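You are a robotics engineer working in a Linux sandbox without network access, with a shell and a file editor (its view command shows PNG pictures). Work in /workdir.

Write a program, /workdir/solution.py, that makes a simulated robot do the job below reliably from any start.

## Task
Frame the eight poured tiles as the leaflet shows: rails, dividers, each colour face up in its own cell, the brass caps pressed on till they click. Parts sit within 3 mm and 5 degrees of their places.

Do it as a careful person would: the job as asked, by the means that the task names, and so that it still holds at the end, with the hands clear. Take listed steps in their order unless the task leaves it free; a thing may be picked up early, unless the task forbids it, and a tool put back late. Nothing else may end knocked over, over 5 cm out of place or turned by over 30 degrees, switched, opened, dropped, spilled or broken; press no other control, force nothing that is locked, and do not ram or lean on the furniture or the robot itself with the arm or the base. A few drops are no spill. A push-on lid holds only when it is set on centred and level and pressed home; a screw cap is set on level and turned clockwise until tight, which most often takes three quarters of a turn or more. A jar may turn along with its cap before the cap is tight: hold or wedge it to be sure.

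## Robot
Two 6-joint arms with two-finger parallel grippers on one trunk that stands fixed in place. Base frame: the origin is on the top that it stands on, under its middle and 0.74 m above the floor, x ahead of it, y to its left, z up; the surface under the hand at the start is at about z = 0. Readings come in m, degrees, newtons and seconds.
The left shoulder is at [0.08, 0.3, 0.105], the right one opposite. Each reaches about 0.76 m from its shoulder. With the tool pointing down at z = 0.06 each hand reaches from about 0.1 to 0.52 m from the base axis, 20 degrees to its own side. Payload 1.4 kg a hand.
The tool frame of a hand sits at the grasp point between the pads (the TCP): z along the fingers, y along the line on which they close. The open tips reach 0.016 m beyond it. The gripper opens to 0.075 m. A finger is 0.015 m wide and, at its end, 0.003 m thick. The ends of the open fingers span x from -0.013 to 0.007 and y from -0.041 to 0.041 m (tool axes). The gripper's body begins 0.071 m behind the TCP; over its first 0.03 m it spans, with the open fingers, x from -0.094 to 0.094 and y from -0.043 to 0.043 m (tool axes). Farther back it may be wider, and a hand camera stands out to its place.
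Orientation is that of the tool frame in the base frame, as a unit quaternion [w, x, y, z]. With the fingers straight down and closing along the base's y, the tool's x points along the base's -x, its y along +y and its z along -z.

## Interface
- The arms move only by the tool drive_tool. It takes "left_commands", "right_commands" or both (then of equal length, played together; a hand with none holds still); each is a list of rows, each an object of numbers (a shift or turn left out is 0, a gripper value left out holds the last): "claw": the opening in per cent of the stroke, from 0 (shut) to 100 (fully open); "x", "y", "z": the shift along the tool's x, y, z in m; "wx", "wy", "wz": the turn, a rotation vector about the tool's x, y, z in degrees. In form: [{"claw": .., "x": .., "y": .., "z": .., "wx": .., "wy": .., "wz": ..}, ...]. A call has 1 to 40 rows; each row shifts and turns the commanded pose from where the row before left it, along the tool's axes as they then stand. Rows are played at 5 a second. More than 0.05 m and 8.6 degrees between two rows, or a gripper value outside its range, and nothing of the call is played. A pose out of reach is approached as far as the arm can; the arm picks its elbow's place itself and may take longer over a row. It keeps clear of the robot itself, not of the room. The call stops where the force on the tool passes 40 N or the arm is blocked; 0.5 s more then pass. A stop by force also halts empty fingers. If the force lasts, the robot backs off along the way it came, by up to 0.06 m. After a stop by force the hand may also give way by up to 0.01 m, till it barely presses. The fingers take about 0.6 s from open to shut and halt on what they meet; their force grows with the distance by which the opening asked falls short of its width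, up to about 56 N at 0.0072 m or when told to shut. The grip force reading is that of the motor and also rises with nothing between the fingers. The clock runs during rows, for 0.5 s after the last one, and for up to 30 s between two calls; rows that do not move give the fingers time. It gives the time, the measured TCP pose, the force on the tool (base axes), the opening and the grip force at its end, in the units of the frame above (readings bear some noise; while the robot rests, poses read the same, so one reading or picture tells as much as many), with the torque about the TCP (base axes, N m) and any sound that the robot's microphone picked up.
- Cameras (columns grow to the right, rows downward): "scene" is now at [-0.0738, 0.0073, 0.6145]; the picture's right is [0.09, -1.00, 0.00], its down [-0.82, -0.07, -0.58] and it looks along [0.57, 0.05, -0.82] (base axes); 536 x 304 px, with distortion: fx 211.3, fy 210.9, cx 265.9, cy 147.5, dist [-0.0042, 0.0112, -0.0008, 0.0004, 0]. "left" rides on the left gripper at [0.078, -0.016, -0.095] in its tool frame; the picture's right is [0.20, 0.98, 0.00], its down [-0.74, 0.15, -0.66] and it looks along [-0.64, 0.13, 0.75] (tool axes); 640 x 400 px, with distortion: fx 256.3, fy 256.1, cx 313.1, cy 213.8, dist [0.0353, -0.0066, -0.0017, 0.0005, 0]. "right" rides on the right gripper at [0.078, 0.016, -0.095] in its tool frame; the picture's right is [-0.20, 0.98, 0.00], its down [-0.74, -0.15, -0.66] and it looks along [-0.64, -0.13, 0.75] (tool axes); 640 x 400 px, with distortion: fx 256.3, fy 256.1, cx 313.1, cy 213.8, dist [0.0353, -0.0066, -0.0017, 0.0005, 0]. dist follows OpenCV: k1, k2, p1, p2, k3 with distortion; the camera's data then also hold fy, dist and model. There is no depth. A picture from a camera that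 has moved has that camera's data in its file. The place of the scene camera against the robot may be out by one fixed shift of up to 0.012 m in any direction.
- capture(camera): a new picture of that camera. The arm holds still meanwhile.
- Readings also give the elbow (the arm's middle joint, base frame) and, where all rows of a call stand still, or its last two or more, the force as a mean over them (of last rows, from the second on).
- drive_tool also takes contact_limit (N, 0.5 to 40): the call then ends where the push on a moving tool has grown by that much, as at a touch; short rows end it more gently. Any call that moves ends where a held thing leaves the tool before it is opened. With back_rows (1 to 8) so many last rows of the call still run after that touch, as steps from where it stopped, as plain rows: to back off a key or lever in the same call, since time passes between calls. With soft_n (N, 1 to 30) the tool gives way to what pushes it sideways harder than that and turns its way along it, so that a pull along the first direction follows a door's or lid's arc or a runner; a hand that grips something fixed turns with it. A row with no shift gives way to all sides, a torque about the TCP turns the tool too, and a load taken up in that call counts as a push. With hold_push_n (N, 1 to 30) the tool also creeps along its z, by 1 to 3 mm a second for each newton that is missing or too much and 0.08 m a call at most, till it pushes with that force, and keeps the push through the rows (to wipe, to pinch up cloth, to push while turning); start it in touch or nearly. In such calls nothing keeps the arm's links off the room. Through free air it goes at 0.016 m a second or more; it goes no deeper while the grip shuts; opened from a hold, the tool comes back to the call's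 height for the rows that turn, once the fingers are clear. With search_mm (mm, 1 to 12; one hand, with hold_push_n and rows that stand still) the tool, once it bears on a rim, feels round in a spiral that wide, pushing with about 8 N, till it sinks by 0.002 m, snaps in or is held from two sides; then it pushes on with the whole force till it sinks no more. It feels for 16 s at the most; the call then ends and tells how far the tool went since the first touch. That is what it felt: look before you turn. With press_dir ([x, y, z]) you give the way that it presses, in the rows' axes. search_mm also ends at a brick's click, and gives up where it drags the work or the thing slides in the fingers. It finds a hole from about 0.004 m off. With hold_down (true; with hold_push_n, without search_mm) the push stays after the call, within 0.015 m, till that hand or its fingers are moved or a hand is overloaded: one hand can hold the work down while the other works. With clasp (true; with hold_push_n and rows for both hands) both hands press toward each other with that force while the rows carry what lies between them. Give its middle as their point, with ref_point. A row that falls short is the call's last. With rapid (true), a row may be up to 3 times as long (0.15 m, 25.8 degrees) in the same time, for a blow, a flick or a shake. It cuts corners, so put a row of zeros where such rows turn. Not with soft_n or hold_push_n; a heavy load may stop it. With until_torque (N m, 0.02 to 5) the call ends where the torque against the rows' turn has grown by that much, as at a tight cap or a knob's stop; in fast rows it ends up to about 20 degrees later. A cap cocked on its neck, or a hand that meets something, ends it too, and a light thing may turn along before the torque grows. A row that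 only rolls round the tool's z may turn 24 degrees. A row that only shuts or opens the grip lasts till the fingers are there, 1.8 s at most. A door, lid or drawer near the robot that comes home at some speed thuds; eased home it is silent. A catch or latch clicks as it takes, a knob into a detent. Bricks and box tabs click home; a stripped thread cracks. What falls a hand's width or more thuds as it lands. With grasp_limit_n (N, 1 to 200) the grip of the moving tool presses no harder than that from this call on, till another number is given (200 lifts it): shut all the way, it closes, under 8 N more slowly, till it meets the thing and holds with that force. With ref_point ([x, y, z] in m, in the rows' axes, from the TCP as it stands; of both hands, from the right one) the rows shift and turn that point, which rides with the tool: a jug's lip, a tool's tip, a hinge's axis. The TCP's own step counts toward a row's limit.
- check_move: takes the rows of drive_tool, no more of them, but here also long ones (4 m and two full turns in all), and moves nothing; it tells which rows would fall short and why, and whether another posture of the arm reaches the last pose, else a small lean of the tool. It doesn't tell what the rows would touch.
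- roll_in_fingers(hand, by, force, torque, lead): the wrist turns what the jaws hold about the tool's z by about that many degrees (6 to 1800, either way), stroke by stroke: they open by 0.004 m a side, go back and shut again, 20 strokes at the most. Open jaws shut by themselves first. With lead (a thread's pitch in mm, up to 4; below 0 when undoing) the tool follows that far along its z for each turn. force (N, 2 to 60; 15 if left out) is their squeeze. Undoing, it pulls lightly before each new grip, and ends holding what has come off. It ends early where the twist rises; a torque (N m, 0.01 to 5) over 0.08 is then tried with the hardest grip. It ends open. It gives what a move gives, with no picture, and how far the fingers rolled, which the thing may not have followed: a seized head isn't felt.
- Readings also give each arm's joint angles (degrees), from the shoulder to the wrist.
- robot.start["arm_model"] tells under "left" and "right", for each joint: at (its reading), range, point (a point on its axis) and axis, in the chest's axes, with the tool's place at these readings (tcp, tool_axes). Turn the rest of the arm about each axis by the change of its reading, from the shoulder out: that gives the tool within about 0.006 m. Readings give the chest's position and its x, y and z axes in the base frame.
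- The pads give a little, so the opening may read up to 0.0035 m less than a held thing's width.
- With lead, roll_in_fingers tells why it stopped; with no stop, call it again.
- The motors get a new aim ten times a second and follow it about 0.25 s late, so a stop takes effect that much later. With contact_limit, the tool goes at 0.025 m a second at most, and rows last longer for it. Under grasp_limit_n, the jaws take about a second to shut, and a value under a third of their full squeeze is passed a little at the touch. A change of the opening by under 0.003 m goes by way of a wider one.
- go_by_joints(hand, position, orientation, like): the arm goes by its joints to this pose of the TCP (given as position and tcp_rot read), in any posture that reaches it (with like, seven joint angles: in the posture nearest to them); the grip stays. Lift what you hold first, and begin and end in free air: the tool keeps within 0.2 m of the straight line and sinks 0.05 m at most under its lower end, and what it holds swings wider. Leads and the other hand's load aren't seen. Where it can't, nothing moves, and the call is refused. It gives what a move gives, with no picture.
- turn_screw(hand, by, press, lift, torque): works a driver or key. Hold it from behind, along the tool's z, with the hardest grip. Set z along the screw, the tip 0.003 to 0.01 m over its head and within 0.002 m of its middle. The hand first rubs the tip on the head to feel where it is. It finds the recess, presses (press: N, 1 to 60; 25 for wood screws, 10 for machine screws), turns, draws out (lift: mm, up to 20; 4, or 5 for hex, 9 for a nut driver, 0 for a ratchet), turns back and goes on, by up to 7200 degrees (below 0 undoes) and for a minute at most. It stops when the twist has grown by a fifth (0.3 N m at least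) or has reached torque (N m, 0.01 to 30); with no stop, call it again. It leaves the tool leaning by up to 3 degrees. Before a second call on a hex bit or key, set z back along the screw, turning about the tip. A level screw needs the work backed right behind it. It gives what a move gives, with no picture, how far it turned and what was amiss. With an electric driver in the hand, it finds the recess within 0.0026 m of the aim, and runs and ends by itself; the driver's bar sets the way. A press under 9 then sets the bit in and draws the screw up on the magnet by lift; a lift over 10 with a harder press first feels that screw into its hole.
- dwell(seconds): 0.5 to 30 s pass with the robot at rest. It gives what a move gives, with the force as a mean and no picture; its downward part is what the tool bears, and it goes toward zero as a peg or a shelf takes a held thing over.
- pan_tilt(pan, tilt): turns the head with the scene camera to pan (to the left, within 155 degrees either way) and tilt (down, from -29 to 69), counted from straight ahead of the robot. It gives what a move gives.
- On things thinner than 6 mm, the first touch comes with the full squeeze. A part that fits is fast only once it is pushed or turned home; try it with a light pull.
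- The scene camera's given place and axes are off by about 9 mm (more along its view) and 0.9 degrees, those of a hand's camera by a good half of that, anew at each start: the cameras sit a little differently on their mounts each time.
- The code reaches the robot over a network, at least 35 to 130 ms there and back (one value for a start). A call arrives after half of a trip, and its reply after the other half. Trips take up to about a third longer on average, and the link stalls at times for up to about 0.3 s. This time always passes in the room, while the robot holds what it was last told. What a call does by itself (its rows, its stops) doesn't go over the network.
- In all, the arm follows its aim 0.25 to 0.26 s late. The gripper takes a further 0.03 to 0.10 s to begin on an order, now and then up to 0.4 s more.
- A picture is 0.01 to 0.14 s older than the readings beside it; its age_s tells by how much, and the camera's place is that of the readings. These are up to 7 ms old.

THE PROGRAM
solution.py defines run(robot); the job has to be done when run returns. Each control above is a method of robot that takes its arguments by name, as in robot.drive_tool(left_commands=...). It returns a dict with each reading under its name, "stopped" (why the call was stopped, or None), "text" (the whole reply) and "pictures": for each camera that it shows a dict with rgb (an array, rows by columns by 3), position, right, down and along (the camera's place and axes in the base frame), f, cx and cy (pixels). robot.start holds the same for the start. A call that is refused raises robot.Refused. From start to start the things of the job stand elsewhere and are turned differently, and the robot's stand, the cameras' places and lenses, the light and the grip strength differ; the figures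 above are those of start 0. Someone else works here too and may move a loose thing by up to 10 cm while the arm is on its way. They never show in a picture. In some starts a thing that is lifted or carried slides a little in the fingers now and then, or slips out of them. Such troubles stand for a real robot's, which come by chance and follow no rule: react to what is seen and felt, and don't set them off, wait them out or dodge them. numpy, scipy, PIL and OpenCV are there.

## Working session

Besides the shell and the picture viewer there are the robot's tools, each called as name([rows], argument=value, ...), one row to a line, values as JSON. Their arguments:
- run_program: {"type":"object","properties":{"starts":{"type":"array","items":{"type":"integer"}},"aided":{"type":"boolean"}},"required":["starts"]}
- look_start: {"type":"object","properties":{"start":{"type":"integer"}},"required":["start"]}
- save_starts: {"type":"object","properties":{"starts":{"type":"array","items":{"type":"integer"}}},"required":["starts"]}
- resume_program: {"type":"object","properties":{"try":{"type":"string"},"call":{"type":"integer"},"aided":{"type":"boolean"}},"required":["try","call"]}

Start 0 reads:
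clock: 0.0
left_position: [0.4001, 0.298, 0.1101]
left_tcp_rot: [0.003, -0.002, 1.0, -0.002]
left_contact_force: [-0.8, -1.7, 0.2]
left_torque: [0.0, -0.02, -0.01]
left_opening: 0.075
left_gripper_force: 0.0
left_joint angles: [0.2, 24.6, 0.0, 77.8, 77.1, 89.8, 0.4]
left_elbow: [0.1891, 0.2985, 0.3468]
right_position: [0.3989, -0.2984, 0.1308]
right_tcp_rot: [0.003, 0.001, 1.0, 0.001]
right_contact_force: [-0.6, -0.6, -0.7]
right_torque: [0.01, 0.02, -0.03]
right_opening: 0.0749
right_gripper_force: 0.1
right_joint angles: [0.2, 24.9, 0.0, 72.8, 82.0, 89.9, 0.3]
right_elbow: [0.1906, -0.2992, 0.341]
chest position: [-0.0, 0.0001, 0.105]
chest axes: [[1.0, 0.0, 0.0], [0.0, 1.0, 0.0], [0.0, 0.0, 1.0]]
head pan, tilt: [4.9, 54.9]
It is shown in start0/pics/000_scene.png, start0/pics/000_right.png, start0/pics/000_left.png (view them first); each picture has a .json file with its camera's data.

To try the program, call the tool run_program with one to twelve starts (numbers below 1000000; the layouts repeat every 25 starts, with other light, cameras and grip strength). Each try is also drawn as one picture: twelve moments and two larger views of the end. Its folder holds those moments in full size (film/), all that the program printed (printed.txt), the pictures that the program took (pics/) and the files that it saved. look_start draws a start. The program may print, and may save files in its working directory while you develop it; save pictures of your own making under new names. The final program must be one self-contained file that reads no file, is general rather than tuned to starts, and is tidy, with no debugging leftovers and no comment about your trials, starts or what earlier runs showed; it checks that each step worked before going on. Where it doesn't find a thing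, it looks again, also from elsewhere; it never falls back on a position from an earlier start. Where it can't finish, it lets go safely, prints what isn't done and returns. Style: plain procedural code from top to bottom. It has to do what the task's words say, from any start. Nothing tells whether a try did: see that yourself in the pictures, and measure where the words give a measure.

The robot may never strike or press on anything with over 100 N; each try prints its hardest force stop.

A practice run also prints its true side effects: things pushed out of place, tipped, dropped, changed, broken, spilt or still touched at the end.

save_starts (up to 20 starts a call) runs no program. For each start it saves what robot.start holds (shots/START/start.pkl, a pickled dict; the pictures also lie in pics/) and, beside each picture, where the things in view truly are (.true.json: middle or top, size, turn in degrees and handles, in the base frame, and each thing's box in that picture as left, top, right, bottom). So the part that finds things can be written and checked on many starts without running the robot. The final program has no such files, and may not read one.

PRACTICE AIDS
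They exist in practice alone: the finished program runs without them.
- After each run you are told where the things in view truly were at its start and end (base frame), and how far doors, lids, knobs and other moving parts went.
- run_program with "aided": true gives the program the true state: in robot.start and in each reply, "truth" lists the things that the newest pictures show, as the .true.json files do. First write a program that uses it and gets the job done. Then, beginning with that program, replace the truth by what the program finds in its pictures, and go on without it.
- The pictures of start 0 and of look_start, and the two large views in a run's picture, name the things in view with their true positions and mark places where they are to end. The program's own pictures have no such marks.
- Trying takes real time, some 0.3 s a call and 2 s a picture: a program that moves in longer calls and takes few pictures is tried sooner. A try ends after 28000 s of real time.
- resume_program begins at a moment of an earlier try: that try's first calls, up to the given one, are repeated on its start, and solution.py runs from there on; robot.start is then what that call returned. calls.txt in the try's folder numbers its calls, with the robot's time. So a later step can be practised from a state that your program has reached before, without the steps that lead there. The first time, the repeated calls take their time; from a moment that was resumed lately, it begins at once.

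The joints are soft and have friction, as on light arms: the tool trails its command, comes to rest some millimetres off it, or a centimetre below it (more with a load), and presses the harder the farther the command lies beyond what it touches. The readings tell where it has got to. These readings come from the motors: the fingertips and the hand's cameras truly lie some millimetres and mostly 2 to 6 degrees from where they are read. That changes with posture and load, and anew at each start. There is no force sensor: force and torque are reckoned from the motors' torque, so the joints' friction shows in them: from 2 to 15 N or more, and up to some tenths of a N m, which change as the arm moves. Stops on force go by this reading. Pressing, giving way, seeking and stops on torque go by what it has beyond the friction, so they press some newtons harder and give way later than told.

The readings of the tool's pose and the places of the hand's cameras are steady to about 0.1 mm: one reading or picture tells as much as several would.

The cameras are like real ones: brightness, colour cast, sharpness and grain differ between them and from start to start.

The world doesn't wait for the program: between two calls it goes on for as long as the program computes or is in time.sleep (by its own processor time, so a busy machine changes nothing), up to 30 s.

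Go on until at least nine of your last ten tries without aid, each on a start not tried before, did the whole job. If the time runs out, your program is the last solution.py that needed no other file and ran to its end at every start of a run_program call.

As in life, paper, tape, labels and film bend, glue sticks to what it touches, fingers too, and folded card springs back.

```bash
cd /workdir; ls -laR . | head -50; nproc; free -g; python3 -c "import numpy, scipy, cv2, PIL; print(numpy.__version__, scipy.__version__, cv2.__version__, PIL.__version__)"; python3 --version
```

```text
.:
total 16
drwxr-xr-x  4 agent agent 4096 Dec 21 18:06 .
drwxr-xr-x 22 root  root  4096 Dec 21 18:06 ..
drwxr-xr-x  2 agent agent 4096 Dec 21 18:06 pics
drwxr-xr-x  3 agent agent 4096 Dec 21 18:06 start0

./pics:
total 8
drwxr-xr-x 2 agent agent 4096 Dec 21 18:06 .
drwxr-xr-x 4 agent agent 4096 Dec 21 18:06 ..

./start0:
total 12
drwxr-xr-x 3 agent agent 4096 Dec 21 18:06 .
drwxr-xr-x 4 agent agent 4096 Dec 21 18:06 ..
drwxr-xr-x 2 agent agent 4096 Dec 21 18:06 pics

./start0/pics:
total 904
drwxr-xr-x 2 agent agent   4096 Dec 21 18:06 .
drwxr-xr-x 3 agent agent   4096 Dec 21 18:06 ..
-rw-r--r-- 1 agent agent    276 Jan  1  1970 000_left.json
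-rw-r--r-- 1 agent agent 309559 Jan  1  1970 000_left.png
-rw-r--r-- 1 agent agent    277 Jan  1  1970 000_right.json
-rw-r--r-- 1 agent agent 320752 Jan  1  1970 000_right.png
-rw-r--r-- 1 agent agent    276 Jan  1  1970 000_scene.json
-rw-r--r-- 1 agent agent 268713 Jan  1  1970 000_scene.png
2
               total        used        free      shared  buff/cache   available
Mem:               3           0           3           0           0           3
Swap:              0           0           0
2.3.5 1.16.1 4.12.0 12.3.0
Python 3.13.15
```

View /workdir/start0/pics/000_scene.png

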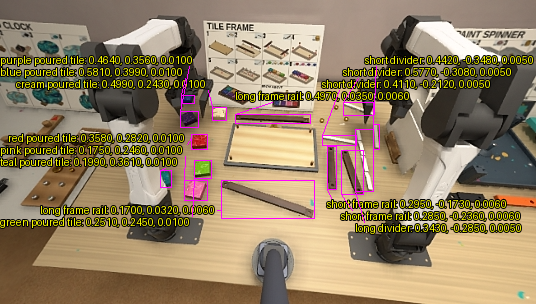

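View /workdir/start0/pics/000_right.png

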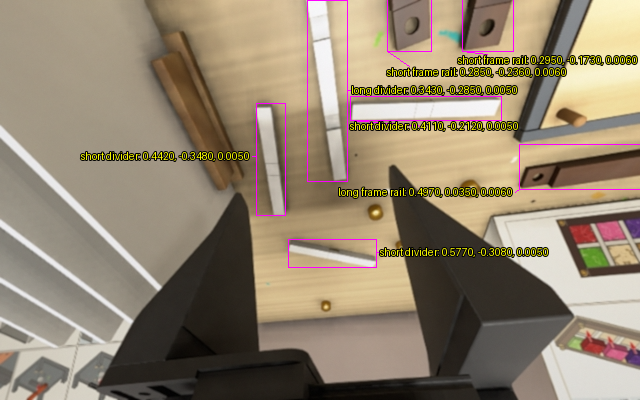

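View /workdir/start0/pics/000_left.png

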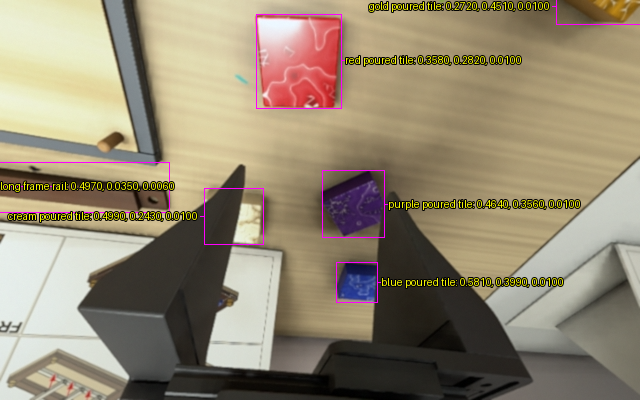

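save_starts(starts=[0,1,2,3,4,5,6,7,8,9,10,11,12,13,14,15,16,17,18,19])

```text
shots/0: start.pkl, pics/000_scene.true.json, pics/000_right.true.json, pics/000_left.true.json
shots/1: start.pkl, pics/000_scene.true.json, pics/000_right.true.json, pics/000_left.true.json
shots/2: start.pkl, pics/000_scene.true.json, pics/000_right.true.json, pics/000_left.true.json
shots/3: start.pkl, pics/000_scene.true.json, pics/000_right.true.json, pics/000_left.true.json
shots/4: start.pkl, pics/000_scene.true.json, pics/000_right.true.json, pics/000_left.true.json
shots/5: start.pkl, pics/000_scene.true.json, pics/000_right.true.json, pics/000_left.true.json
shots/6: start.pkl, pics/000_scene.true.json, pics/000_right.true.json, pics/000_left.true.json
shots/7: start.pkl, pics/000_scene.true.json, pics/000_right.true.json, pics/000_left.true.json
shots/8: start.pkl, pics/000_scene.true.json, pics/000_right.true.json, pics/000_left.true.json
shots/9: start.pkl, pics/000_scene.true.json, pics/000_right.true.json, pics/000_left.true.json
shots/10: start.pkl, pics/000_scene.true.json, pics/000_right.true.json, pics/000_left.true.json
shots/11: start.pkl, pics/000_scene.true.json, pics/000_right.true.json, pics/000_left.true.json
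shots/12: start.pkl, pics/000_scene.true.json, pics/000_right.true.json, pics/000_left.true.json
shots/13: start.pkl, pics/000_scene.true.json, pics/000_right.true.json, pics/000_left.true.json
shots/14: start.pkl, pics/000_scene.true.json, pics/000_right.true.json, pics/000_left.true.json
shots/15: start.pkl, pics/000_scene.true.json, pics/000_right.true.json, pics/000_left.true.json
shots/16: start.pkl, pics/000_scene.true.json, pics/000_right.true.json, pics/000_left.true.json
shots/17: start.pkl, pics/000_scene.true.json, pics/000_right.true.json, pics/000_left.true.json
shots/18: start.pkl, pics/000_scene.true.json, pics/000_right.true.json, pics/000_left.true.json
shots/19: start.pkl, pics/000_scene.true.json, pics/000_right.true.json, pics/000_left.true.json
```

```bash
cd /workdir; cat start0/pics/*.json; ls -R shots | head -40
```

```text
{"position": [0.3223, 0.2821, 0.2033], "right": [-0.2049, 0.9787, -0.0047], "down": [0.7338, 0.1567, 0.661], "along": [0.6478, 0.132, -0.7503], "f": 256.3, "cx": 313.1, "cy": 213.8, "fy": 256.1, "dist": [0.0353, -0.0066, -0.0017, 0.0005, 0], "model": "radial", "age_s": 0.055}{"position": [0.3202, -0.2825, 0.2243], "right": [0.2056, 0.9787, 0.002], "down": [0.7352, -0.1558, 0.6597], "along": [0.646, -0.1342, -0.7515], "f": 256.3, "cx": 313.1, "cy": 213.8, "fy": 256.1, "dist": [0.0353, -0.0066, -0.0017, 0.0005, 0], "model": "radial", "age_s": 0.045}{"position": [-0.0738, 0.0073, 0.6145], "right": [0.085, -0.9964, 0.0], "down": [-0.8151, -0.0695, -0.5752], "along": [0.5731, 0.0489, -0.818], "f": 211.3, "cx": 265.9, "cy": 147.5, "fy": 210.9, "dist": [-0.0042, 0.0112, -0.0008, 0.0004, 0], "model": "radial", "age_s": 0.041}shots:
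0
1
10
11
12
13
14
15
16
17
18
19
2
3
4
5
6
7
8
9

shots/0:
pics
start.pkl

shots/0/pics:
000_left.json
000_left.png
000_left.true.json
000_right.json
000_right.png
000_right.true.json
000_scene.json
000_scene.png
000_scene.true.json

shots/1:
pics
start.pkl
```

```bash
cd /workdir; cat shots/0/pics/000_scene.true.json; echo; python3 -c "
import pickle,numpy as np
s=pickle.load(open('shots/0/start.pkl','rb'))
for k,v in s.items():
    if k=='pictures':
        for c,p in v.items():
            print(c,{a:(b if a!='rgb' else b.shape) for a,b in p.items()})
    else: print(k,repr(v))
"
python3 -c "
import cv2
im=cv2.imread('/workdir/shots/0/pics/000_scene.png')
cv2.imwrite('/workdir/pics/s0.png',cv2.resize(im,None,fx=3,fy=3,interpolation=cv2.INTER_CUBIC))
cv2.imwrite('/workdir/pics/s0b.png',cv2.resize(im[10:130,190:340],None,fx=8,fy=8,interpolation=cv2.INTER_CUBIC))
"
```

```text
{"time_s": 0.0, "things": [{"name": "long frame rail", "centre": [0.497, 0.035, 0.006], "size": [0.288, 0.022, 0.012], "yaw": -89.0, "tilt": 0, "foot_top_z": [0.0, 0.012], "box": [235, 114, 310, 123]}, {"name": "short frame rail", "centre": [0.295, -0.173, 0.006], "size": [0.16, 0.022, 0.012], "yaw": -3.0, "tilt": 0, "foot_top_z": [0.0, 0.012], "box": [327, 146, 336, 189]}, {"name": "long frame rail", "centre": [0.17, 0.032, 0.006], "size": [0.288, 0.022, 0.012], "yaw": 75.0, "tilt": 0, "foot_top_z": [0.0, 0.012], "box": [221, 180, 314, 218]}, {"name": "short frame rail", "centre": [0.285, -0.236, 0.006], "size": [0.16, 0.022, 0.012], "yaw": 9.0, "tilt": 0, "foot_top_z": [0.0, 0.012], "box": [341, 150, 363, 194]}, {"name": "long divider", "centre": [0.343, -0.285, 0.005], "size": [0.243, 0.012, 0.01], "yaw": 0.0, "tilt": 0, "foot_top_z": [0.0, 0.01], "box": [355, 129, 373, 191]}, {"name": "short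 divider", "centre": [0.411, -0.212, 0.005], "size": [0.115, 0.012, 0.01], "yaw": -99.0, "tilt": 0, "foot_top_z": [0.0, 0.01], "box": [322, 135, 356, 145]}, {"name": "short divider", "centre": [0.577, -0.308, 0.005], "size": [0.115, 0.012, 0.01], "yaw": 64.0, "tilt": 0, "foot_top_z": [0.0, 0.01], "box": [343, 102, 373, 115]}, {"name": "short divider", "centre": [0.442, -0.348, 0.005], "size": [0.115, 0.012, 0.01], "yaw": -9.0, "tilt": 0, "foot_top_z": [0.0, 0.01], "box": [373, 124, 379, 149]}, {"name": "teal poured tile", "centre": [0.199, 0.361, 0.01], "size": [0.05, 0.05, 0.02], "yaw": 114.0, "tilt": 0, "foot_top_z": [0.0, 0.02], "box": [160, 170, 171, 187]}, {"name": "gold poured tile", "centre": [0.272, 0.451, 0.01], "size": [0.05, 0.05, 0.02], "yaw": 80.0, "tilt": 0, "foot_top_z": [0.0, 0.02]}, {"name": "cream poured tile", "centre": [0.499, 0.243, 0.01], "size": [0.05, 0.05, 0.02], "yaw": 92.0, "tilt": 0, "foot_top_z": [0.0, 0.02], "box": [212, 107, 226, 120]}, {"name": "green poured tile", "centre": [0.251, 0.245, 0.01], "size": [0.05, 0.05, 0.02], "yaw": -167.0, "tilt": 0, "foot_top_z": [0.0, 0.02], "box": [194, 160, 211, 178]}, {"name": "blue poured tile", "centre": [0.581, 0.399, 0.01], "size": [0.05, 0.05, 0.02], "yaw": -179.0, "tilt": 0, "foot_top_z": [0.0, 0.02], "box": [181, 95, 194, 103]}, {"name": "purple poured tile", "centre": [0.464, 0.356, 0.01], "size": [0.05, 0.05, 0.02], "yaw": 129.0, "tilt": 0, "foot_top_z": [0.0, 0.02], "box": [180, 111, 198, 127]}, {"name": "pink poured tile", "centre": [0.175, 0.246, 0.01], "size": [0.05, 0.05, 0.02], "yaw": -6.0, "tilt": 0, "foot_top_z": [0.0, 0.02], "box": [184, 180, 207, 200]}, {"name": "red poured tile", "centre": [0.358, 0.282, 0.01], "size": [0.05, 0.05, 0.02], "yaw": -170.0, "tilt": 0, "foot_top_z": [0.0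, 0.02], "box": [191, 134, 207, 149]}]}
stopped None
text 'clock: 0.0\nleft_position: [0.4001, 0.298, 0.1101]\nleft_tcp_rot: [0.003, -0.002, 1.0, -0.002]\nleft_contact_force: [-0.8, -1.7, 0.2]\nleft_torque: [0.0, -0.02, -0.01]\nleft_opening: 0.075\nleft_gripper_force: 0.0\nleft_joint angles: [0.2, 24.6, 0.0, 77.8, 77.1, 89.8, 0.4]\nleft_elbow: [0.1891, 0.2985, 0.3468]\nright_position: [0.3989, -0.2984, 0.1308]\nright_tcp_rot: [0.003, 0.001, 1.0, 0.001]\nright_contact_force: [-0.6, -0.6, -0.7]\nright_torque: [0.01, 0.02, -0.03]\nright_opening: 0.0749\nright_gripper_force: 0.1\nright_joint angles: [0.2, 24.9, 0.0, 72.8, 82.0, 89.9, 0.3]\nright_elbow: [0.1906, -0.2992, 0.341]\nchest position: [-0.0, 0.0001, 0.105]\nchest axes: [[1.0, 0.0, 0.0], [0.0, 1.0, 0.0], [0.0, 0.0, 1.0]]\nhead pan, tilt: [4.9, 54.9]'
clock 0.0
left_position [0.4001, 0.298, 0.1101]
left_tcp_rot [0.003, -0.002, 1.0, -0.002]
left_contact_force [-0.8, -1.7, 0.2]
left_torque [0.0, -0.02, -0.01]
left_opening 0.075
left_gripper_force 0.0
left_joint angles [0.2, 24.6, 0.0, 77.8, 77.1, 89.8, 0.4]
left_elbow [0.1891, 0.2985, 0.3468]
right_position [0.3989, -0.2984, 0.1308]
right_tcp_rot [0.003, 0.001, 1.0, 0.001]
right_contact_force [-0.6, -0.6, -0.7]
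right_torque [0.01, 0.02, -0.03]
right_opening 0.0749
right_gripper_force 0.1
right_joint angles [0.2, 24.9, 0.0, 72.8, 82.0, 89.9, 0.3]
right_elbow [0.1906, -0.2992, 0.341]
chest position [-0.0, 0.0001, 0.105]
chest axes [[1.0, 0.0, 0.0], [0.0, 1.0, 0.0], [0.0, 0.0, 1.0]]
head pan, tilt [4.9, 54.9]
scene {'position': array([-0.0738,  0.0073,  0.6145]), 'right': array([ 0.085 , -0.9964,  0.    ]), 'down': array([-0.8151, -0.0695, -0.5752]), 'along': array([ 0.5731,  0.0489, -0.818 ]), 'f': 211.3, 'cx': 265.9, 'cy': 147.5, 'fy': 210.9, 'dist': array([-0.0042,  0.0112, -0.0008,  0.0004,  0.    ]), 'model': 'radial', 'age_s': 0.041, 'rgb': (304, 536, 3)}
right {'position': array([ 0.3202, -0.2825,  0.2243]), 'right': array([0.2056, 0.9787, 0.002 ]), 'down': array([ 0.7352, -0.1558,  0.6597]), 'along': array([ 0.646 , -0.1342, -0.7515]), 'f': 256.3, 'cx': 313.1, 'cy': 213.8, 'fy': 256.1, 'dist': array([ 0.0353, -0.0066, -0.0017,  0.0005,  0.    ]), 'model': 'radial', 'age_s': 0.045, 'rgb': (400, 640, 3)}
left {'position': array([0.3223, 0.2821, 0.2033]), 'right': array([-0.2049,  0.9787, -0.0047]), 'down': array([0.7338, 0.1567, 0.661 ]), 'along': array([ 0.6478,  0.132 , -0.7503]), 'f': 256.3, 'cx': 313.1, 'cy': 213.8, 'fy': 256.1, 'dist': array([ 0.0353, -0.0066, -0.0017,  0.0005,  0.    ]), 'model': 'radial', 'age_s': 0.055, 'rgb': (400, 640, 3)}
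arm_model {'left': {'at': [0.21, 24.62, 0.0, 77.84, 77.09, 89.84, 0.37], 'range': [[-148.0, 173.0], [-88.0, 118.0], [0.0, 0.0], [2.0, 175.0], [-88.0, 88.0], [2.0, 178.0], [-118.0, 118.0]], 'point': [[0.06, 0.3, -0.0409], [0.08, 0.2999, 0.0], [0.08, 0.2999, 0.0], [0.19, 0.2995, 0.24], [0.4422, 0.2986, 0.2457], [0.4822, 0.2984, 0.1721], [0.443, 0.2985, 0.1365]], 'axis': [[0.0, 0.0, -1.0], [0.0037, 1.0, 0.0], [0.0, 0.0, 0.0], [0.0037, 1.0, 0.0], [0.0037, 1.0, 0.0], [1.0, -0.0037, 0.0078], [-0.0078, 0.0028, 1.0]], 'slides': [False, False, False, False, False, False, False], 'tcp': [0.4, 0.298, 0.0051], 'tool_axes': [[-1.0, -0.0027, -0.0078], [-0.0027, 1.0, -0.0028], [0.0078, -0.0028, -1.0]]}, 'right': {'at': [0.21, 24.86, 0.0, 72.81, 82.04, 89.91, 0.33], 'range': [[-148.0, 173.0], [-88.0, 118.0], [0.0, 0.0], [2.0, 175.0], [-88.0, 88.0], [2.0, 178.0], [-118.0, 118.0]], 'point': [[0.06, -0.3, -0.0409], [0.08, -0.2999, 0.0], [0.08, -0.2999, 0.0], [0.191, -0.2995, 0.2396], [0.4418, -0.2986, 0.2664], [0.4817, -0.2985, 0.1926], [0.4423, -0.2986, 0.1571]], 'axis': [[0.0, 0.0, 1.0], [-0.0036, 1.0, 0.0], [0.0, 0.0, 0.0], [-0.0036, 1.0, 0.0], [-0.0036, 1.0, 0.0], [-1.0, -0.0036, -0.0052], [0.0052, 0.0016, -1.0]], 'slides': [False, False, False, False, False, False, False], 'tcp': [0.399, -0.2983, 0.0258], 'tool_axes': [[-1.0, 0.0022, -0.0052], [0.0022, 1.0, 0.0016], [0.0052, 0.0016, -1.0]]}}
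```

View /workdir/pics/s0.png

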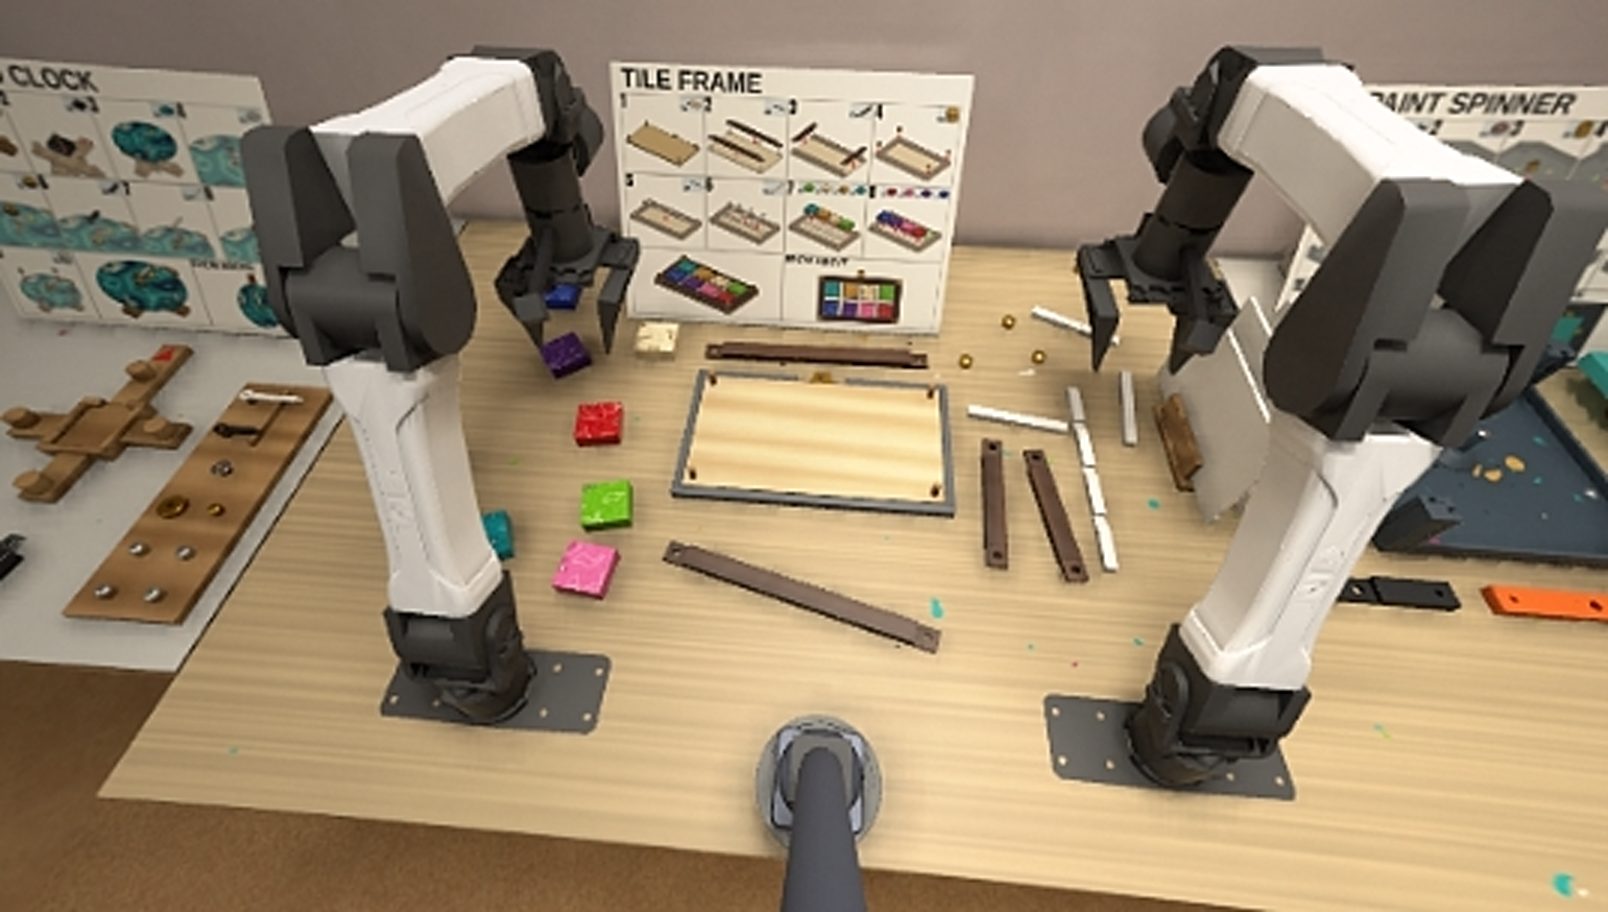

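View /workdir/pics/s0b.png

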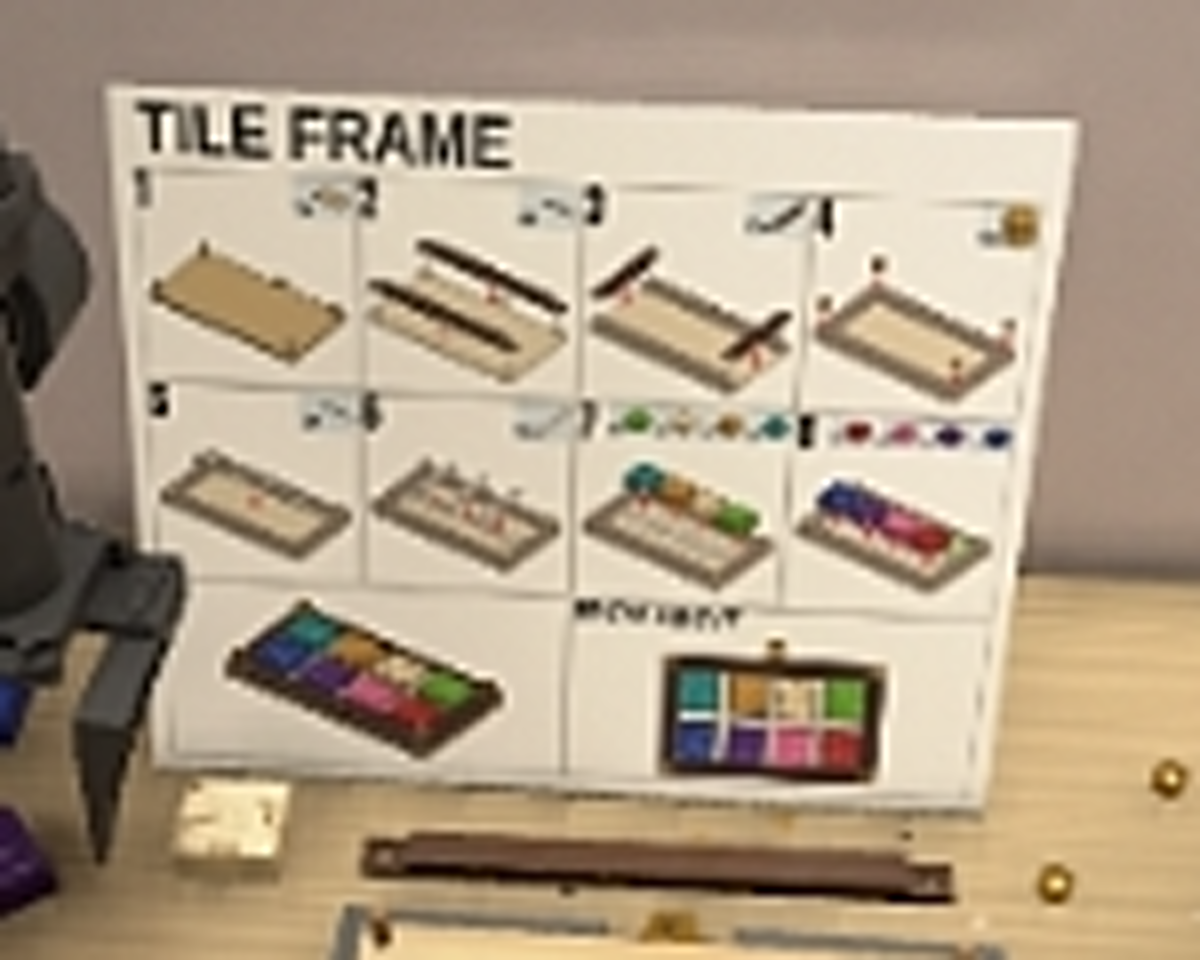

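```bash
cd /workdir; python3 -c "
import cv2,numpy as np
for k in range(2):
    ims=[cv2.imread(f'/workdir/shots/{i}/pics/000_scene.png') for i in range(k*9+1,k*9+10)]
    print([i.shape for i in ims])
    ims=[cv2.resize(i,(643,365),interpolation=cv2.INTER_CUBIC) for i in ims]
    g=np.vstack([np.hstack(ims[r*3:r*3+3]) for r in range(3)])
    cv2.imwrite(f'pics/grid{k}.png',g)
"
```

```text
[(304, 536, 3), (304, 536, 3), (304, 536, 3), (304, 536, 3), (304, 536, 3), (304, 536, 3), (304, 536, 3), (304, 536, 3), (304, 536, 3)]
[(304, 536, 3), (304, 536, 3), (304, 536, 3), (304, 536, 3), (304, 536, 3), (304, 536, 3), (304, 536, 3), (304, 536, 3), (304, 536, 3)]
```

View /workdir/pics/grid0.png

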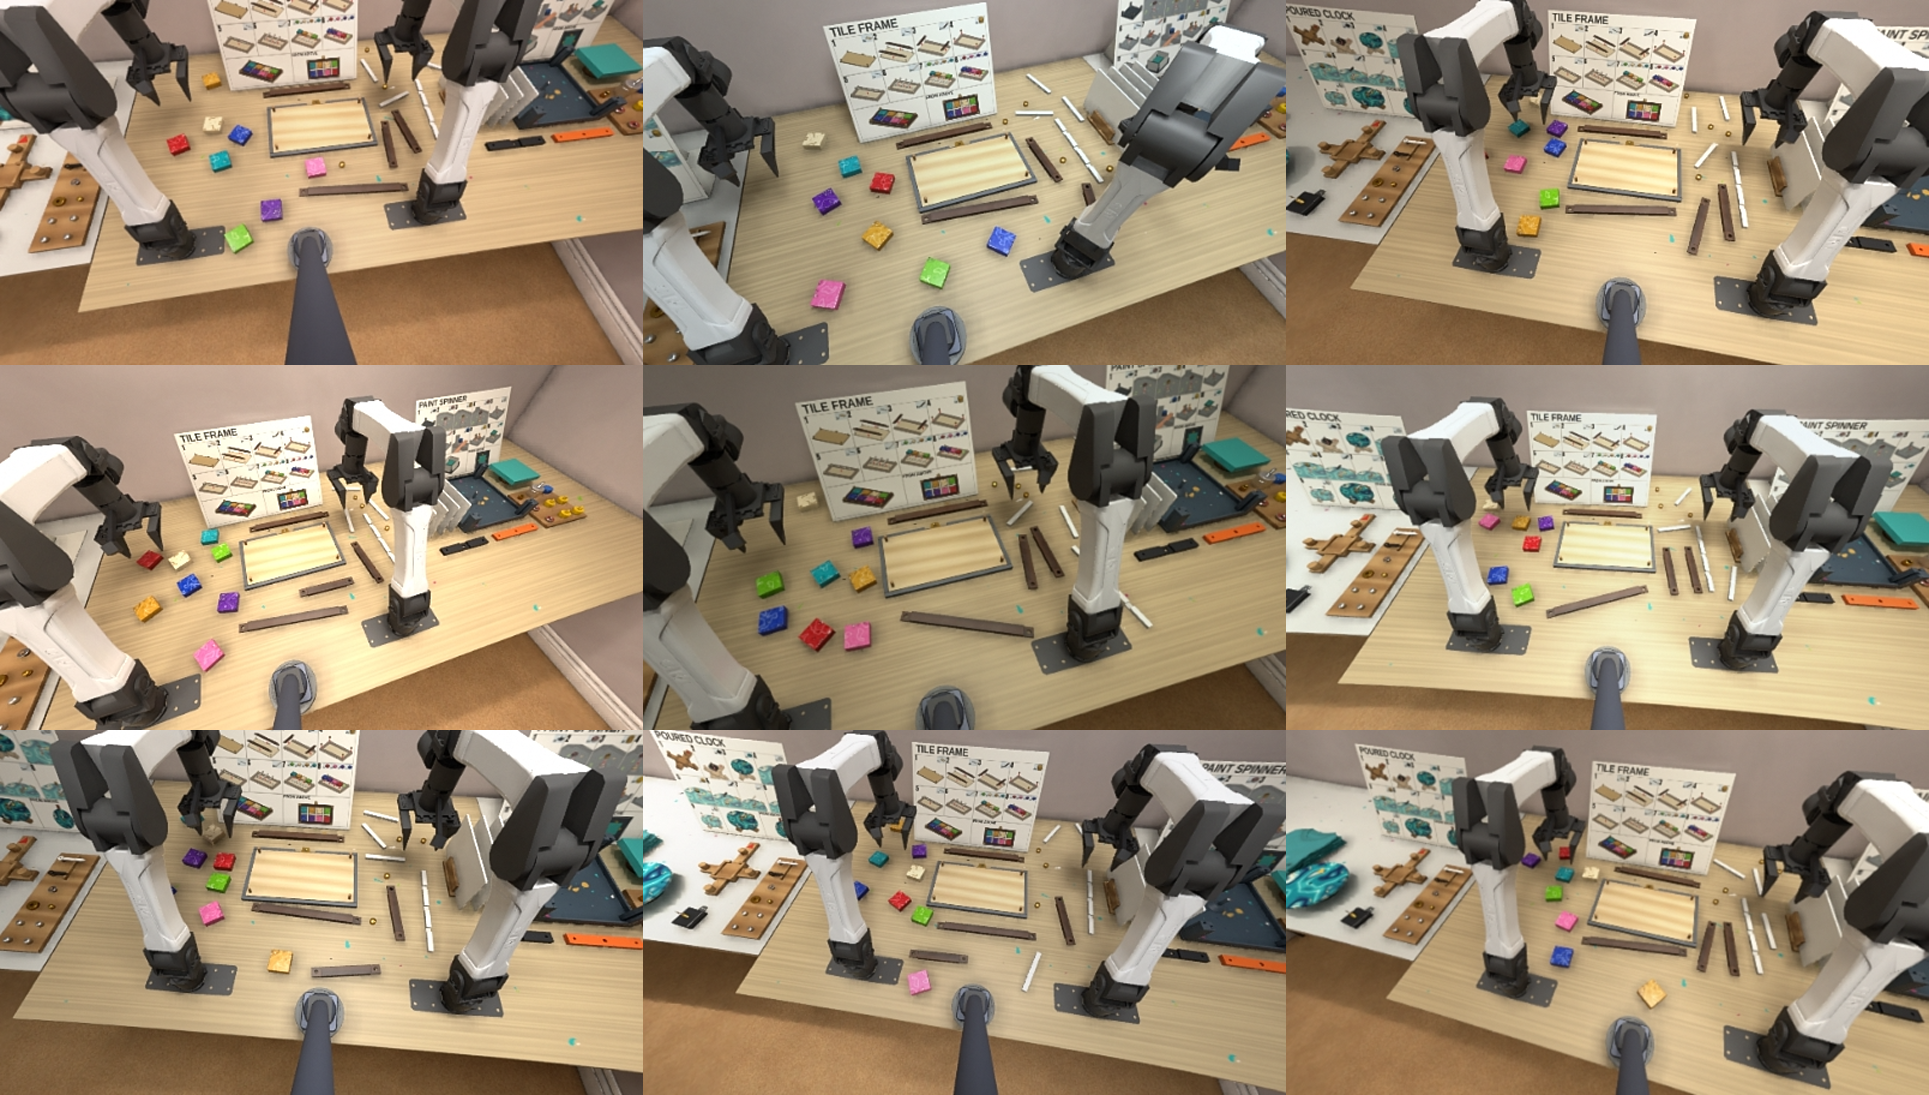

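View /workdir/pics/grid1.png

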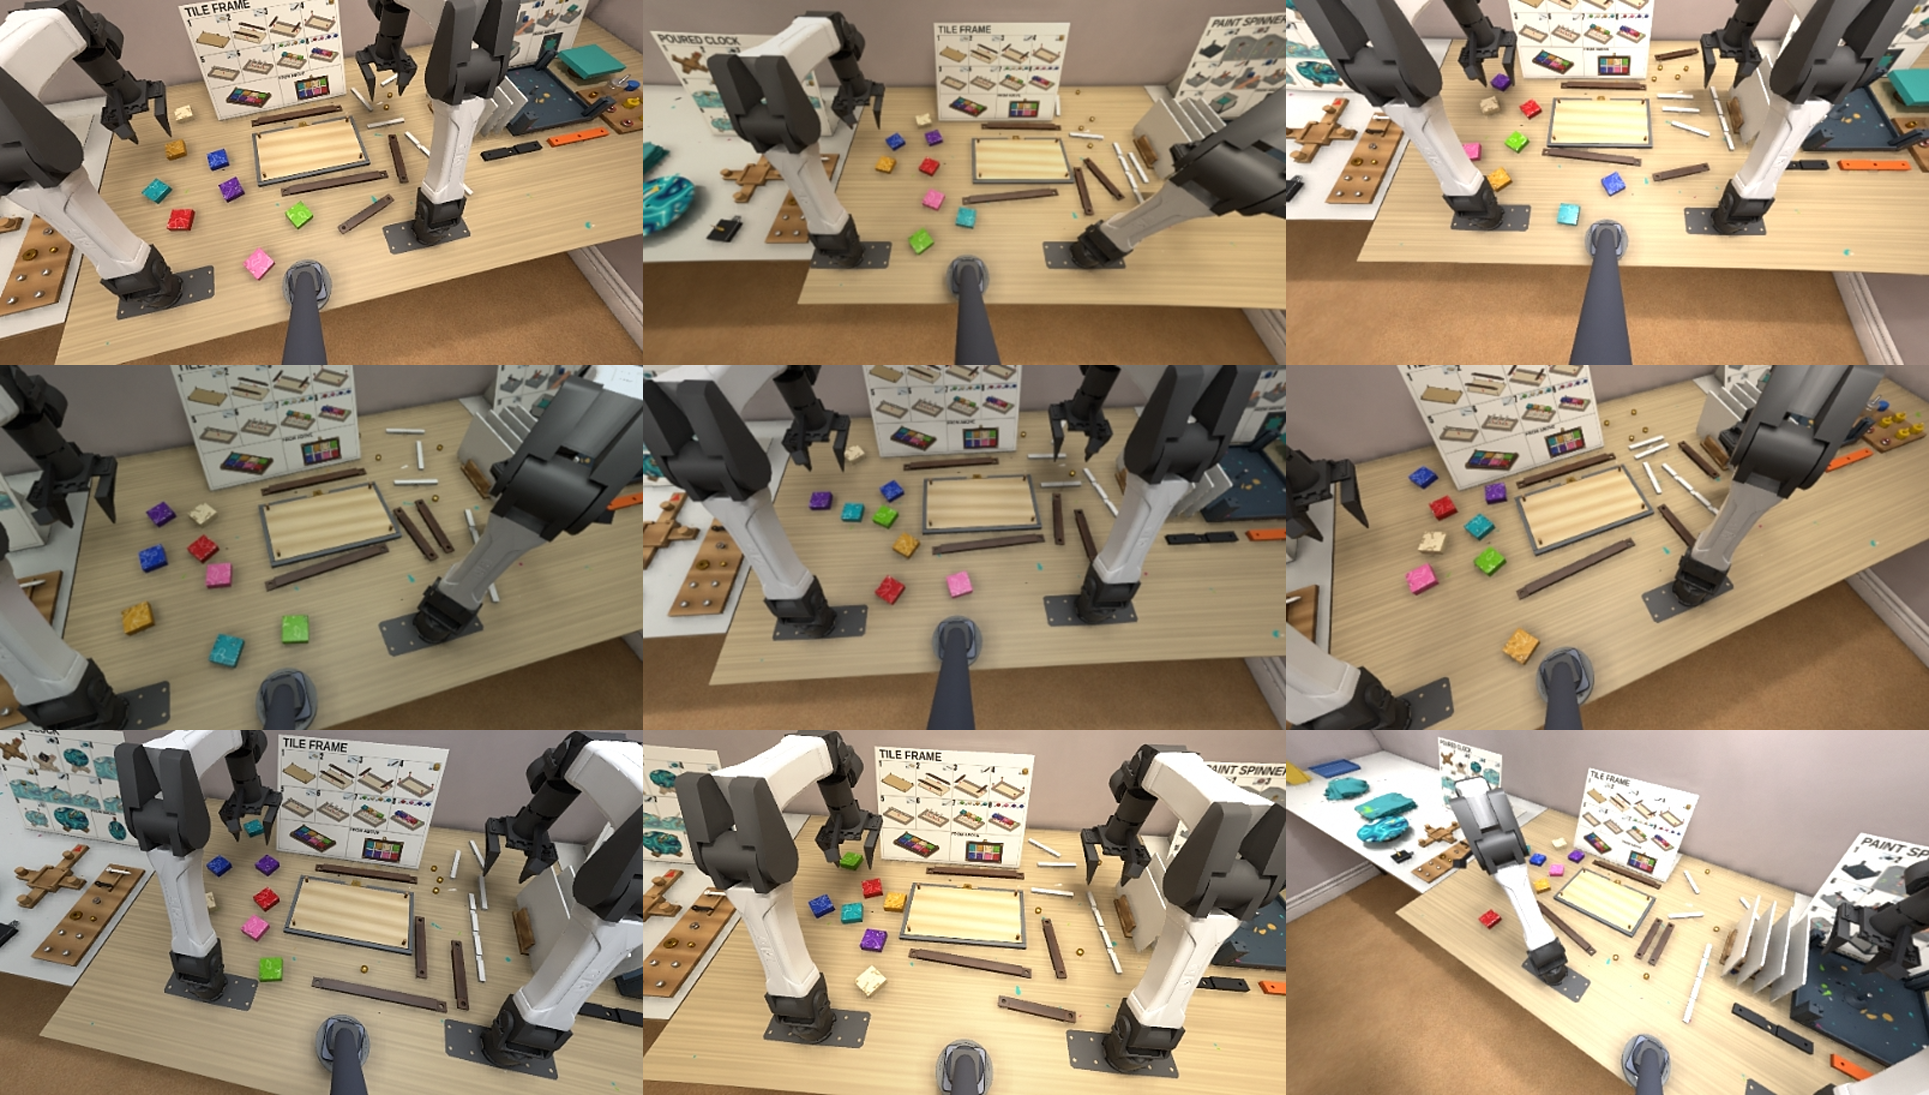

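save_starts(starts=[20,21,22,23,24,25,26,27,28,29,30,31,32,33,34,35,36,37,38,39])

```text
shots/20: start.pkl, pics/000_scene.true.json, pics/000_right.true.json, pics/000_left.true.json
shots/21: start.pkl, pics/000_scene.true.json, pics/000_right.true.json, pics/000_left.true.json
shots/22: start.pkl, pics/000_scene.true.json, pics/000_right.true.json, pics/000_left.true.json
shots/23: start.pkl, pics/000_scene.true.json, pics/000_right.true.json, pics/000_left.true.json
shots/24: start.pkl, pics/000_scene.true.json, pics/000_right.true.json, pics/000_left.true.json
shots/25: start.pkl, pics/000_scene.true.json, pics/000_right.true.json, pics/000_left.true.json
shots/26: start.pkl, pics/000_scene.true.json, pics/000_right.true.json, pics/000_left.true.json
shots/27: start.pkl, pics/000_scene.true.json, pics/000_right.true.json, pics/000_left.true.json
shots/28: start.pkl, pics/000_scene.true.json, pics/000_right.true.json, pics/000_left.true.json
shots/29: start.pkl, pics/000_scene.true.json, pics/000_right.true.json, pics/000_left.true.json
shots/30: start.pkl, pics/000_scene.true.json, pics/000_right.true.json, pics/000_left.true.json
shots/31: start.pkl, pics/000_scene.true.json, pics/000_right.true.json, pics/000_left.true.json
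shots/32: start.pkl, pics/000_scene.true.json, pics/000_right.true.json, pics/000_left.true.json
shots/33: start.pkl, pics/000_scene.true.json, pics/000_right.true.json, pics/000_left.true.json
shots/34: start.pkl, pics/000_scene.true.json, pics/000_right.true.json, pics/000_left.true.json
shots/35: start.pkl, pics/000_scene.true.json, pics/000_right.true.json, pics/000_left.true.json
shots/36: start.pkl, pics/000_scene.true.json, pics/000_right.true.json, pics/000_left.true.json
shots/37: start.pkl, pics/000_scene.true.json, pics/000_right.true.json, pics/000_left.true.json
shots/38: start.pkl, pics/000_scene.true.json, pics/000_right.true.json, pics/000_left.true.json
shots/39: start.pkl, pics/000_scene.true.json, pics/000_right.true.json, pics/000_left.true.json
```

```bash
cd /workdir; python3 -c "import matplotlib; print(matplotlib.__version__)"; pip list 2>/dev/null; cat > lay.py <<'E'
import json,pickle,numpy as np,cv2
names=set()
tiles=[]
for s in range(25):
    th={}
    for c in ['scene','left','right']:
        for t in json.load(open(f'shots/{s}/pics/000_{c}.true.json'))['things']:
            th[(t['name'],tuple(t.get('centre',t.get('top',[0]))))]=t; names.add(t['name'])
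    im=np.full((400,560,3),255,np.uint8)
    P=lambda x,y:(int(280-y*500),int(380-x*500))
    for t in th.values():
        c=t['centre'];a=np.radians(t['yaw']);sx,sy=t['size'][:2]
        pts=[P(c[0]+np.cos(a)*i*sx/2-np.sin(a)*j*sy/2,c[1]+np.sin(a)*i*sx/2+np.cos(a)*j*sy/2) for i,j in[(1,1),(1,-1),(-1,-1),(-1,1)]]
        cv2.polylines(im,[np.array(pts)],True,(0,0,200) if t['tilt'] else (0,0,0),1)
        if 'tile' in t['name']: cv2.putText(im,t['name'][:3],P(c[0],c[1]+.02),0,.35,(0,0,0))
    for y in(.3,-.3): cv2.circle(im,P(.06,y),20,(200,0,0))
    st=pickle.load(open(f'shots/{s}/start.pkl','rb'))
    cv2.putText(im,f'{s} n={len(th)}',(5,20),0,.6,(0,0,0))
    cv2.rectangle(im,(0,0),(559,399),(0,0,0))
    tiles.append(cv2.resize(im,(392,280),interpolation=cv2.INTER_AREA))
    p=st['pictures']
    print(s,len(th),st['left_position'],st['right_position'],st['arm_model']['left']['point'][0],st['arm_model']['right']['point'][0],st['chest position'],st['head pan, tilt'],p['scene']['position'],p['scene']['f'],p['left']['f'],p['right']['f'],p['left']['rgb'].shape)
print(names)
cv2.imwrite('pics/lay.png',np.vstack([np.hstack(tiles[r*5:r*5+5]) for r in range(5)]))
E
python3 lay.py
```

```text
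0 16 [0.4001, 0.298, 0.1101] [0.3989, -0.2984, 0.1308] [0.06, 0.3, -0.0409] [0.06, -0.3, -0.0409] [-0.0, 0.0001, 0.105] [4.9, 54.9] [-0.0738  0.0073  0.6145] 211.3 256.3 256.3 (400, 640, 3)
1 16 [0.3985, 0.2976, 0.1336] [0.3991, -0.2977, 0.1306] [0.06, 0.3, -0.0409] [0.06, -0.3, -0.0409] [-0.0001, 0.0001, 0.1049] [-8.1, 63.5] [-0.0872 -0.0104  0.6025] 204.3 256.3 256.3 (400, 640, 3)
2 16 [0.3995, 0.2976, 0.1211] [0.1648, -0.5372, 0.131] [0.06, 0.3, -0.0409] [0.06, -0.3, -0.0409] [0.0, -0.0002, 0.105] [-16.6, 54.8] [-0.0769 -0.0248  0.6146] 239.3 256.3 256.3 (400, 640, 3)
3 16 [0.3986, 0.2976, 0.1312] [0.3976, -0.2978, 0.1308] [0.06, 0.3, -0.0409] [0.06, -0.3, -0.0409] [-0.0001, -0.0, 0.1051] [8.8, 55.5] [-0.0755  0.0132  0.6136] 215.2 256.3 256.3 (400, 640, 3)
4 16 [0.3986, 0.2976, 0.1247] [0.3999, -0.2975, 0.1306] [0.06, 0.3, -0.0409] [0.06, -0.3, -0.0409] [0.0002, -0.0, 0.1051] [-16.8, 52.8] [-0.0744 -0.0259  0.6177] 190.6 256.3 256.3 (400, 640, 3)
5 16 [0.3966, 0.2977, 0.1319] [0.3989, -0.2978, 0.1309] [0.06, 0.3, -0.0409] [0.06, -0.3, -0.0409] [0.0001, -0.0001, 0.105] [-15.0, 53.3] [-0.0743 -0.0229  0.617 ] 248.2 256.3 256.3 (400, 640, 3)
6 16 [0.3988, 0.2975, 0.1312] [0.3969, -0.2981, 0.1308] [0.06, 0.3, -0.0409] [0.06, -0.3, -0.0409] [-0.0, -0.0001, 0.1051] [2.9, 54.1] [-0.0726  0.0043  0.6156] 192.4 256.3 256.3 (400, 640, 3)
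7 16 [0.399, 0.2979, 0.1239] [0.3877, -0.2196, 0.1312] [0.06, 0.3, -0.0409] [0.06, -0.3, -0.0409] [-0.0001, 0.0001, 0.105] [3.8, 59.7] [-0.0807  0.0053  0.6076] 221.4 256.3 256.3 (400, 640, 3)
8 16 [0.3987, 0.2977, 0.1246] [0.3997, -0.2976, 0.1303] [0.06, 0.3, -0.0409] [0.06, -0.3, -0.0409] [0.0, -0.0, 0.1051] [8.3, 58.7] [-0.0799  0.0116  0.6088] 192.3 256.3 256.3 (400, 640, 3)
9 16 [0.3993, 0.2976, 0.1245] [0.3984, -0.2983, 0.1307] [0.06, 0.3, -0.0409] [0.06, -0.3, -0.0409] [-0.0002, -0.0001, 0.1051] [15.0, 53.6] [-0.0748  0.0228  0.6164] 203.9 256.3 256.3 (400, 640, 3)
10 16 [0.3965, 0.2975, 0.1316] [0.3988, -0.2978, 0.1307] [0.06, 0.3, -0.0409] [0.06, -0.3, -0.0409] [0.0001, -0.0, 0.1049] [-12.6, 59.9] [-0.0827 -0.0172  0.6073] 213.9 256.3 256.3 (400, 640, 3)
11 16 [0.397, 0.2984, 0.1314] [0.1721, -0.5347, 0.1307] [0.06, 0.3, -0.0409] [0.06, -0.3, -0.0409] [0.0001, 0.0001, 0.1049] [0.5, 58.3] [-0.0785  0.0007  0.6095] 189.5 256.3 256.3 (400, 640, 3)
12 16 [0.3969, 0.298, 0.1317] [0.3986, -0.2978, 0.1308] [0.06, 0.3, -0.0409] [0.06, -0.3, -0.0409] [-0.0002, 0.0001, 0.1052] [-0.5, 66.5] [-9.130e-02 -5.000e-04  5.987e-01] 191.9 256.3 256.3 (400, 640, 3)
13 16 [0.3986, 0.2979, 0.1316] [0.181, -0.5313, 0.1308] [0.06, 0.3, -0.0409] [0.06, -0.3, -0.0409] [-0.0, -0.0, 0.1051] [-15.7, 56.4] [-0.0787 -0.0228  0.6123] 261.2 256.3 256.3 (400, 640, 3)
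14 16 [0.3982, 0.2979, 0.1316] [0.3983, -0.2978, 0.1311] [0.06, 0.3, -0.0409] [0.06, -0.3, -0.0409] [-0.0, -0.0, 0.1048] [-2.5, 60.8] [-0.0823 -0.0034  0.606 ] 223.9 256.3 256.3 (400, 640, 3)
15 16 [0.3983, 0.2976, 0.1316] [0.2016, -0.5211, 0.1312] [0.06, 0.3, -0.0409] [0.06, -0.3, -0.0409] [-0.0001, 0.0, 0.105] [-24.3, 59.3] [-0.0869 -0.033   0.6081] 246.0 256.3 256.3 (400, 640, 3)
16 16 [0.398, 0.2977, 0.1325] [0.3987, -0.298, 0.1308] [0.06, 0.3, -0.0409] [0.06, -0.3, -0.0409] [-0.0001, -0.0001, 0.105] [11.9, 57.0] [-0.0784  0.0172  0.6114] 233.3 256.3 256.3 (400, 640, 3)
17 16 [0.3968, 0.298, 0.1318] [0.3983, -0.298, 0.1307] [0.06, 0.3, -0.0409] [0.06, -0.3, -0.0409] [0.0, -0.0002, 0.1051] [4.7, 51.9] [-0.0698  0.0075  0.6192] 234.9 256.3 256.3 (400, 640, 3)
18 16 [0.1873, 0.6262, 0.1183] [0.3972, -0.2979, 0.131] [0.06, 0.3, -0.0409] [0.06, -0.3, -0.0409] [0.0001, 0.0, 0.105] [32.0, 51.3] [-0.0827  0.0484  0.62  ] 194.3 256.3 256.3 (400, 640, 3)
19 16 [0.1586, 0.5398, 0.1275] [0.3989, -0.298, 0.1303] [0.06, 0.3, -0.0409] [0.06, -0.3, -0.0409] [0.0001, 0.0001, 0.1051] [34.1, 56.2] [-0.0899  0.0474  0.6125] 212.9 256.3 256.3 (400, 640, 3)
20 16 [0.3979, 0.2978, 0.1251] [0.3995, -0.2979, 0.1304] [0.06, 0.3, -0.0409] [0.06, -0.3, -0.0409] [-0.0, 0.0, 0.1049] [-8.1, 57.8] [-0.0785 -0.0116  0.6103] 199.8 256.3 256.3 (400, 640, 3)
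21 16 [0.3973, 0.2977, 0.1323] [0.3992, -0.298, 0.1307] [0.06, 0.3, -0.0409] [0.06, -0.3, -0.0409] [0.0, -0.0001, 0.1049] [-6.4, 54.7] [-0.0738 -0.0096  0.6148] 193.3 256.3 256.3 (400, 640, 3)
22 16 [0.3969, 0.2979, 0.1321] [0.3991, -0.2982, 0.1309] [0.06, 0.3, -0.0409] [0.06, -0.3, -0.0409] [0.0, -0.0, 0.1051] [4.8, 47.1] [-0.0639  0.008   0.627 ] 197.3 256.3 256.3 (400, 640, 3)
23 16 [0.399, 0.2978, 0.1287] [0.3981, -0.298, 0.1308] [0.06, 0.3, -0.0409] [0.06, -0.3, -0.0409] [0.0002, 0.0, 0.1051] [-11.3, 58.4] [-0.0801 -0.016   0.6094] 247.5 256.3 256.3 (400, 640, 3)
24 16 [0.3988, 0.298, 0.1241] [0.3981, -0.2977, 0.1308] [0.06, 0.3, -0.0409] [0.06, -0.3, -0.0409] [0.0, -0.0, 0.1051] [10.4, 61.3] [-0.0843  0.0139  0.6053] 252.3 256.3 256.3 (400, 640, 3)
{'green poured tile', 'short divider', 'red poured tile', 'teal poured tile', 'corner cap', 'gold poured tile', 'short frame rail', 'long divider', 'pink poured tile', 'long frame rail', 'cream poured tile', 'blue poured tile', 'purple poured tile'}Traceback (most recent call last):
  File "<string>", line 1, in <module>
    import matplotlib; print(matplotlib.__version__)
    ^^^^^^^^^^^^^^^^^
ModuleNotFoundError: No module named 'matplotlib'
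```

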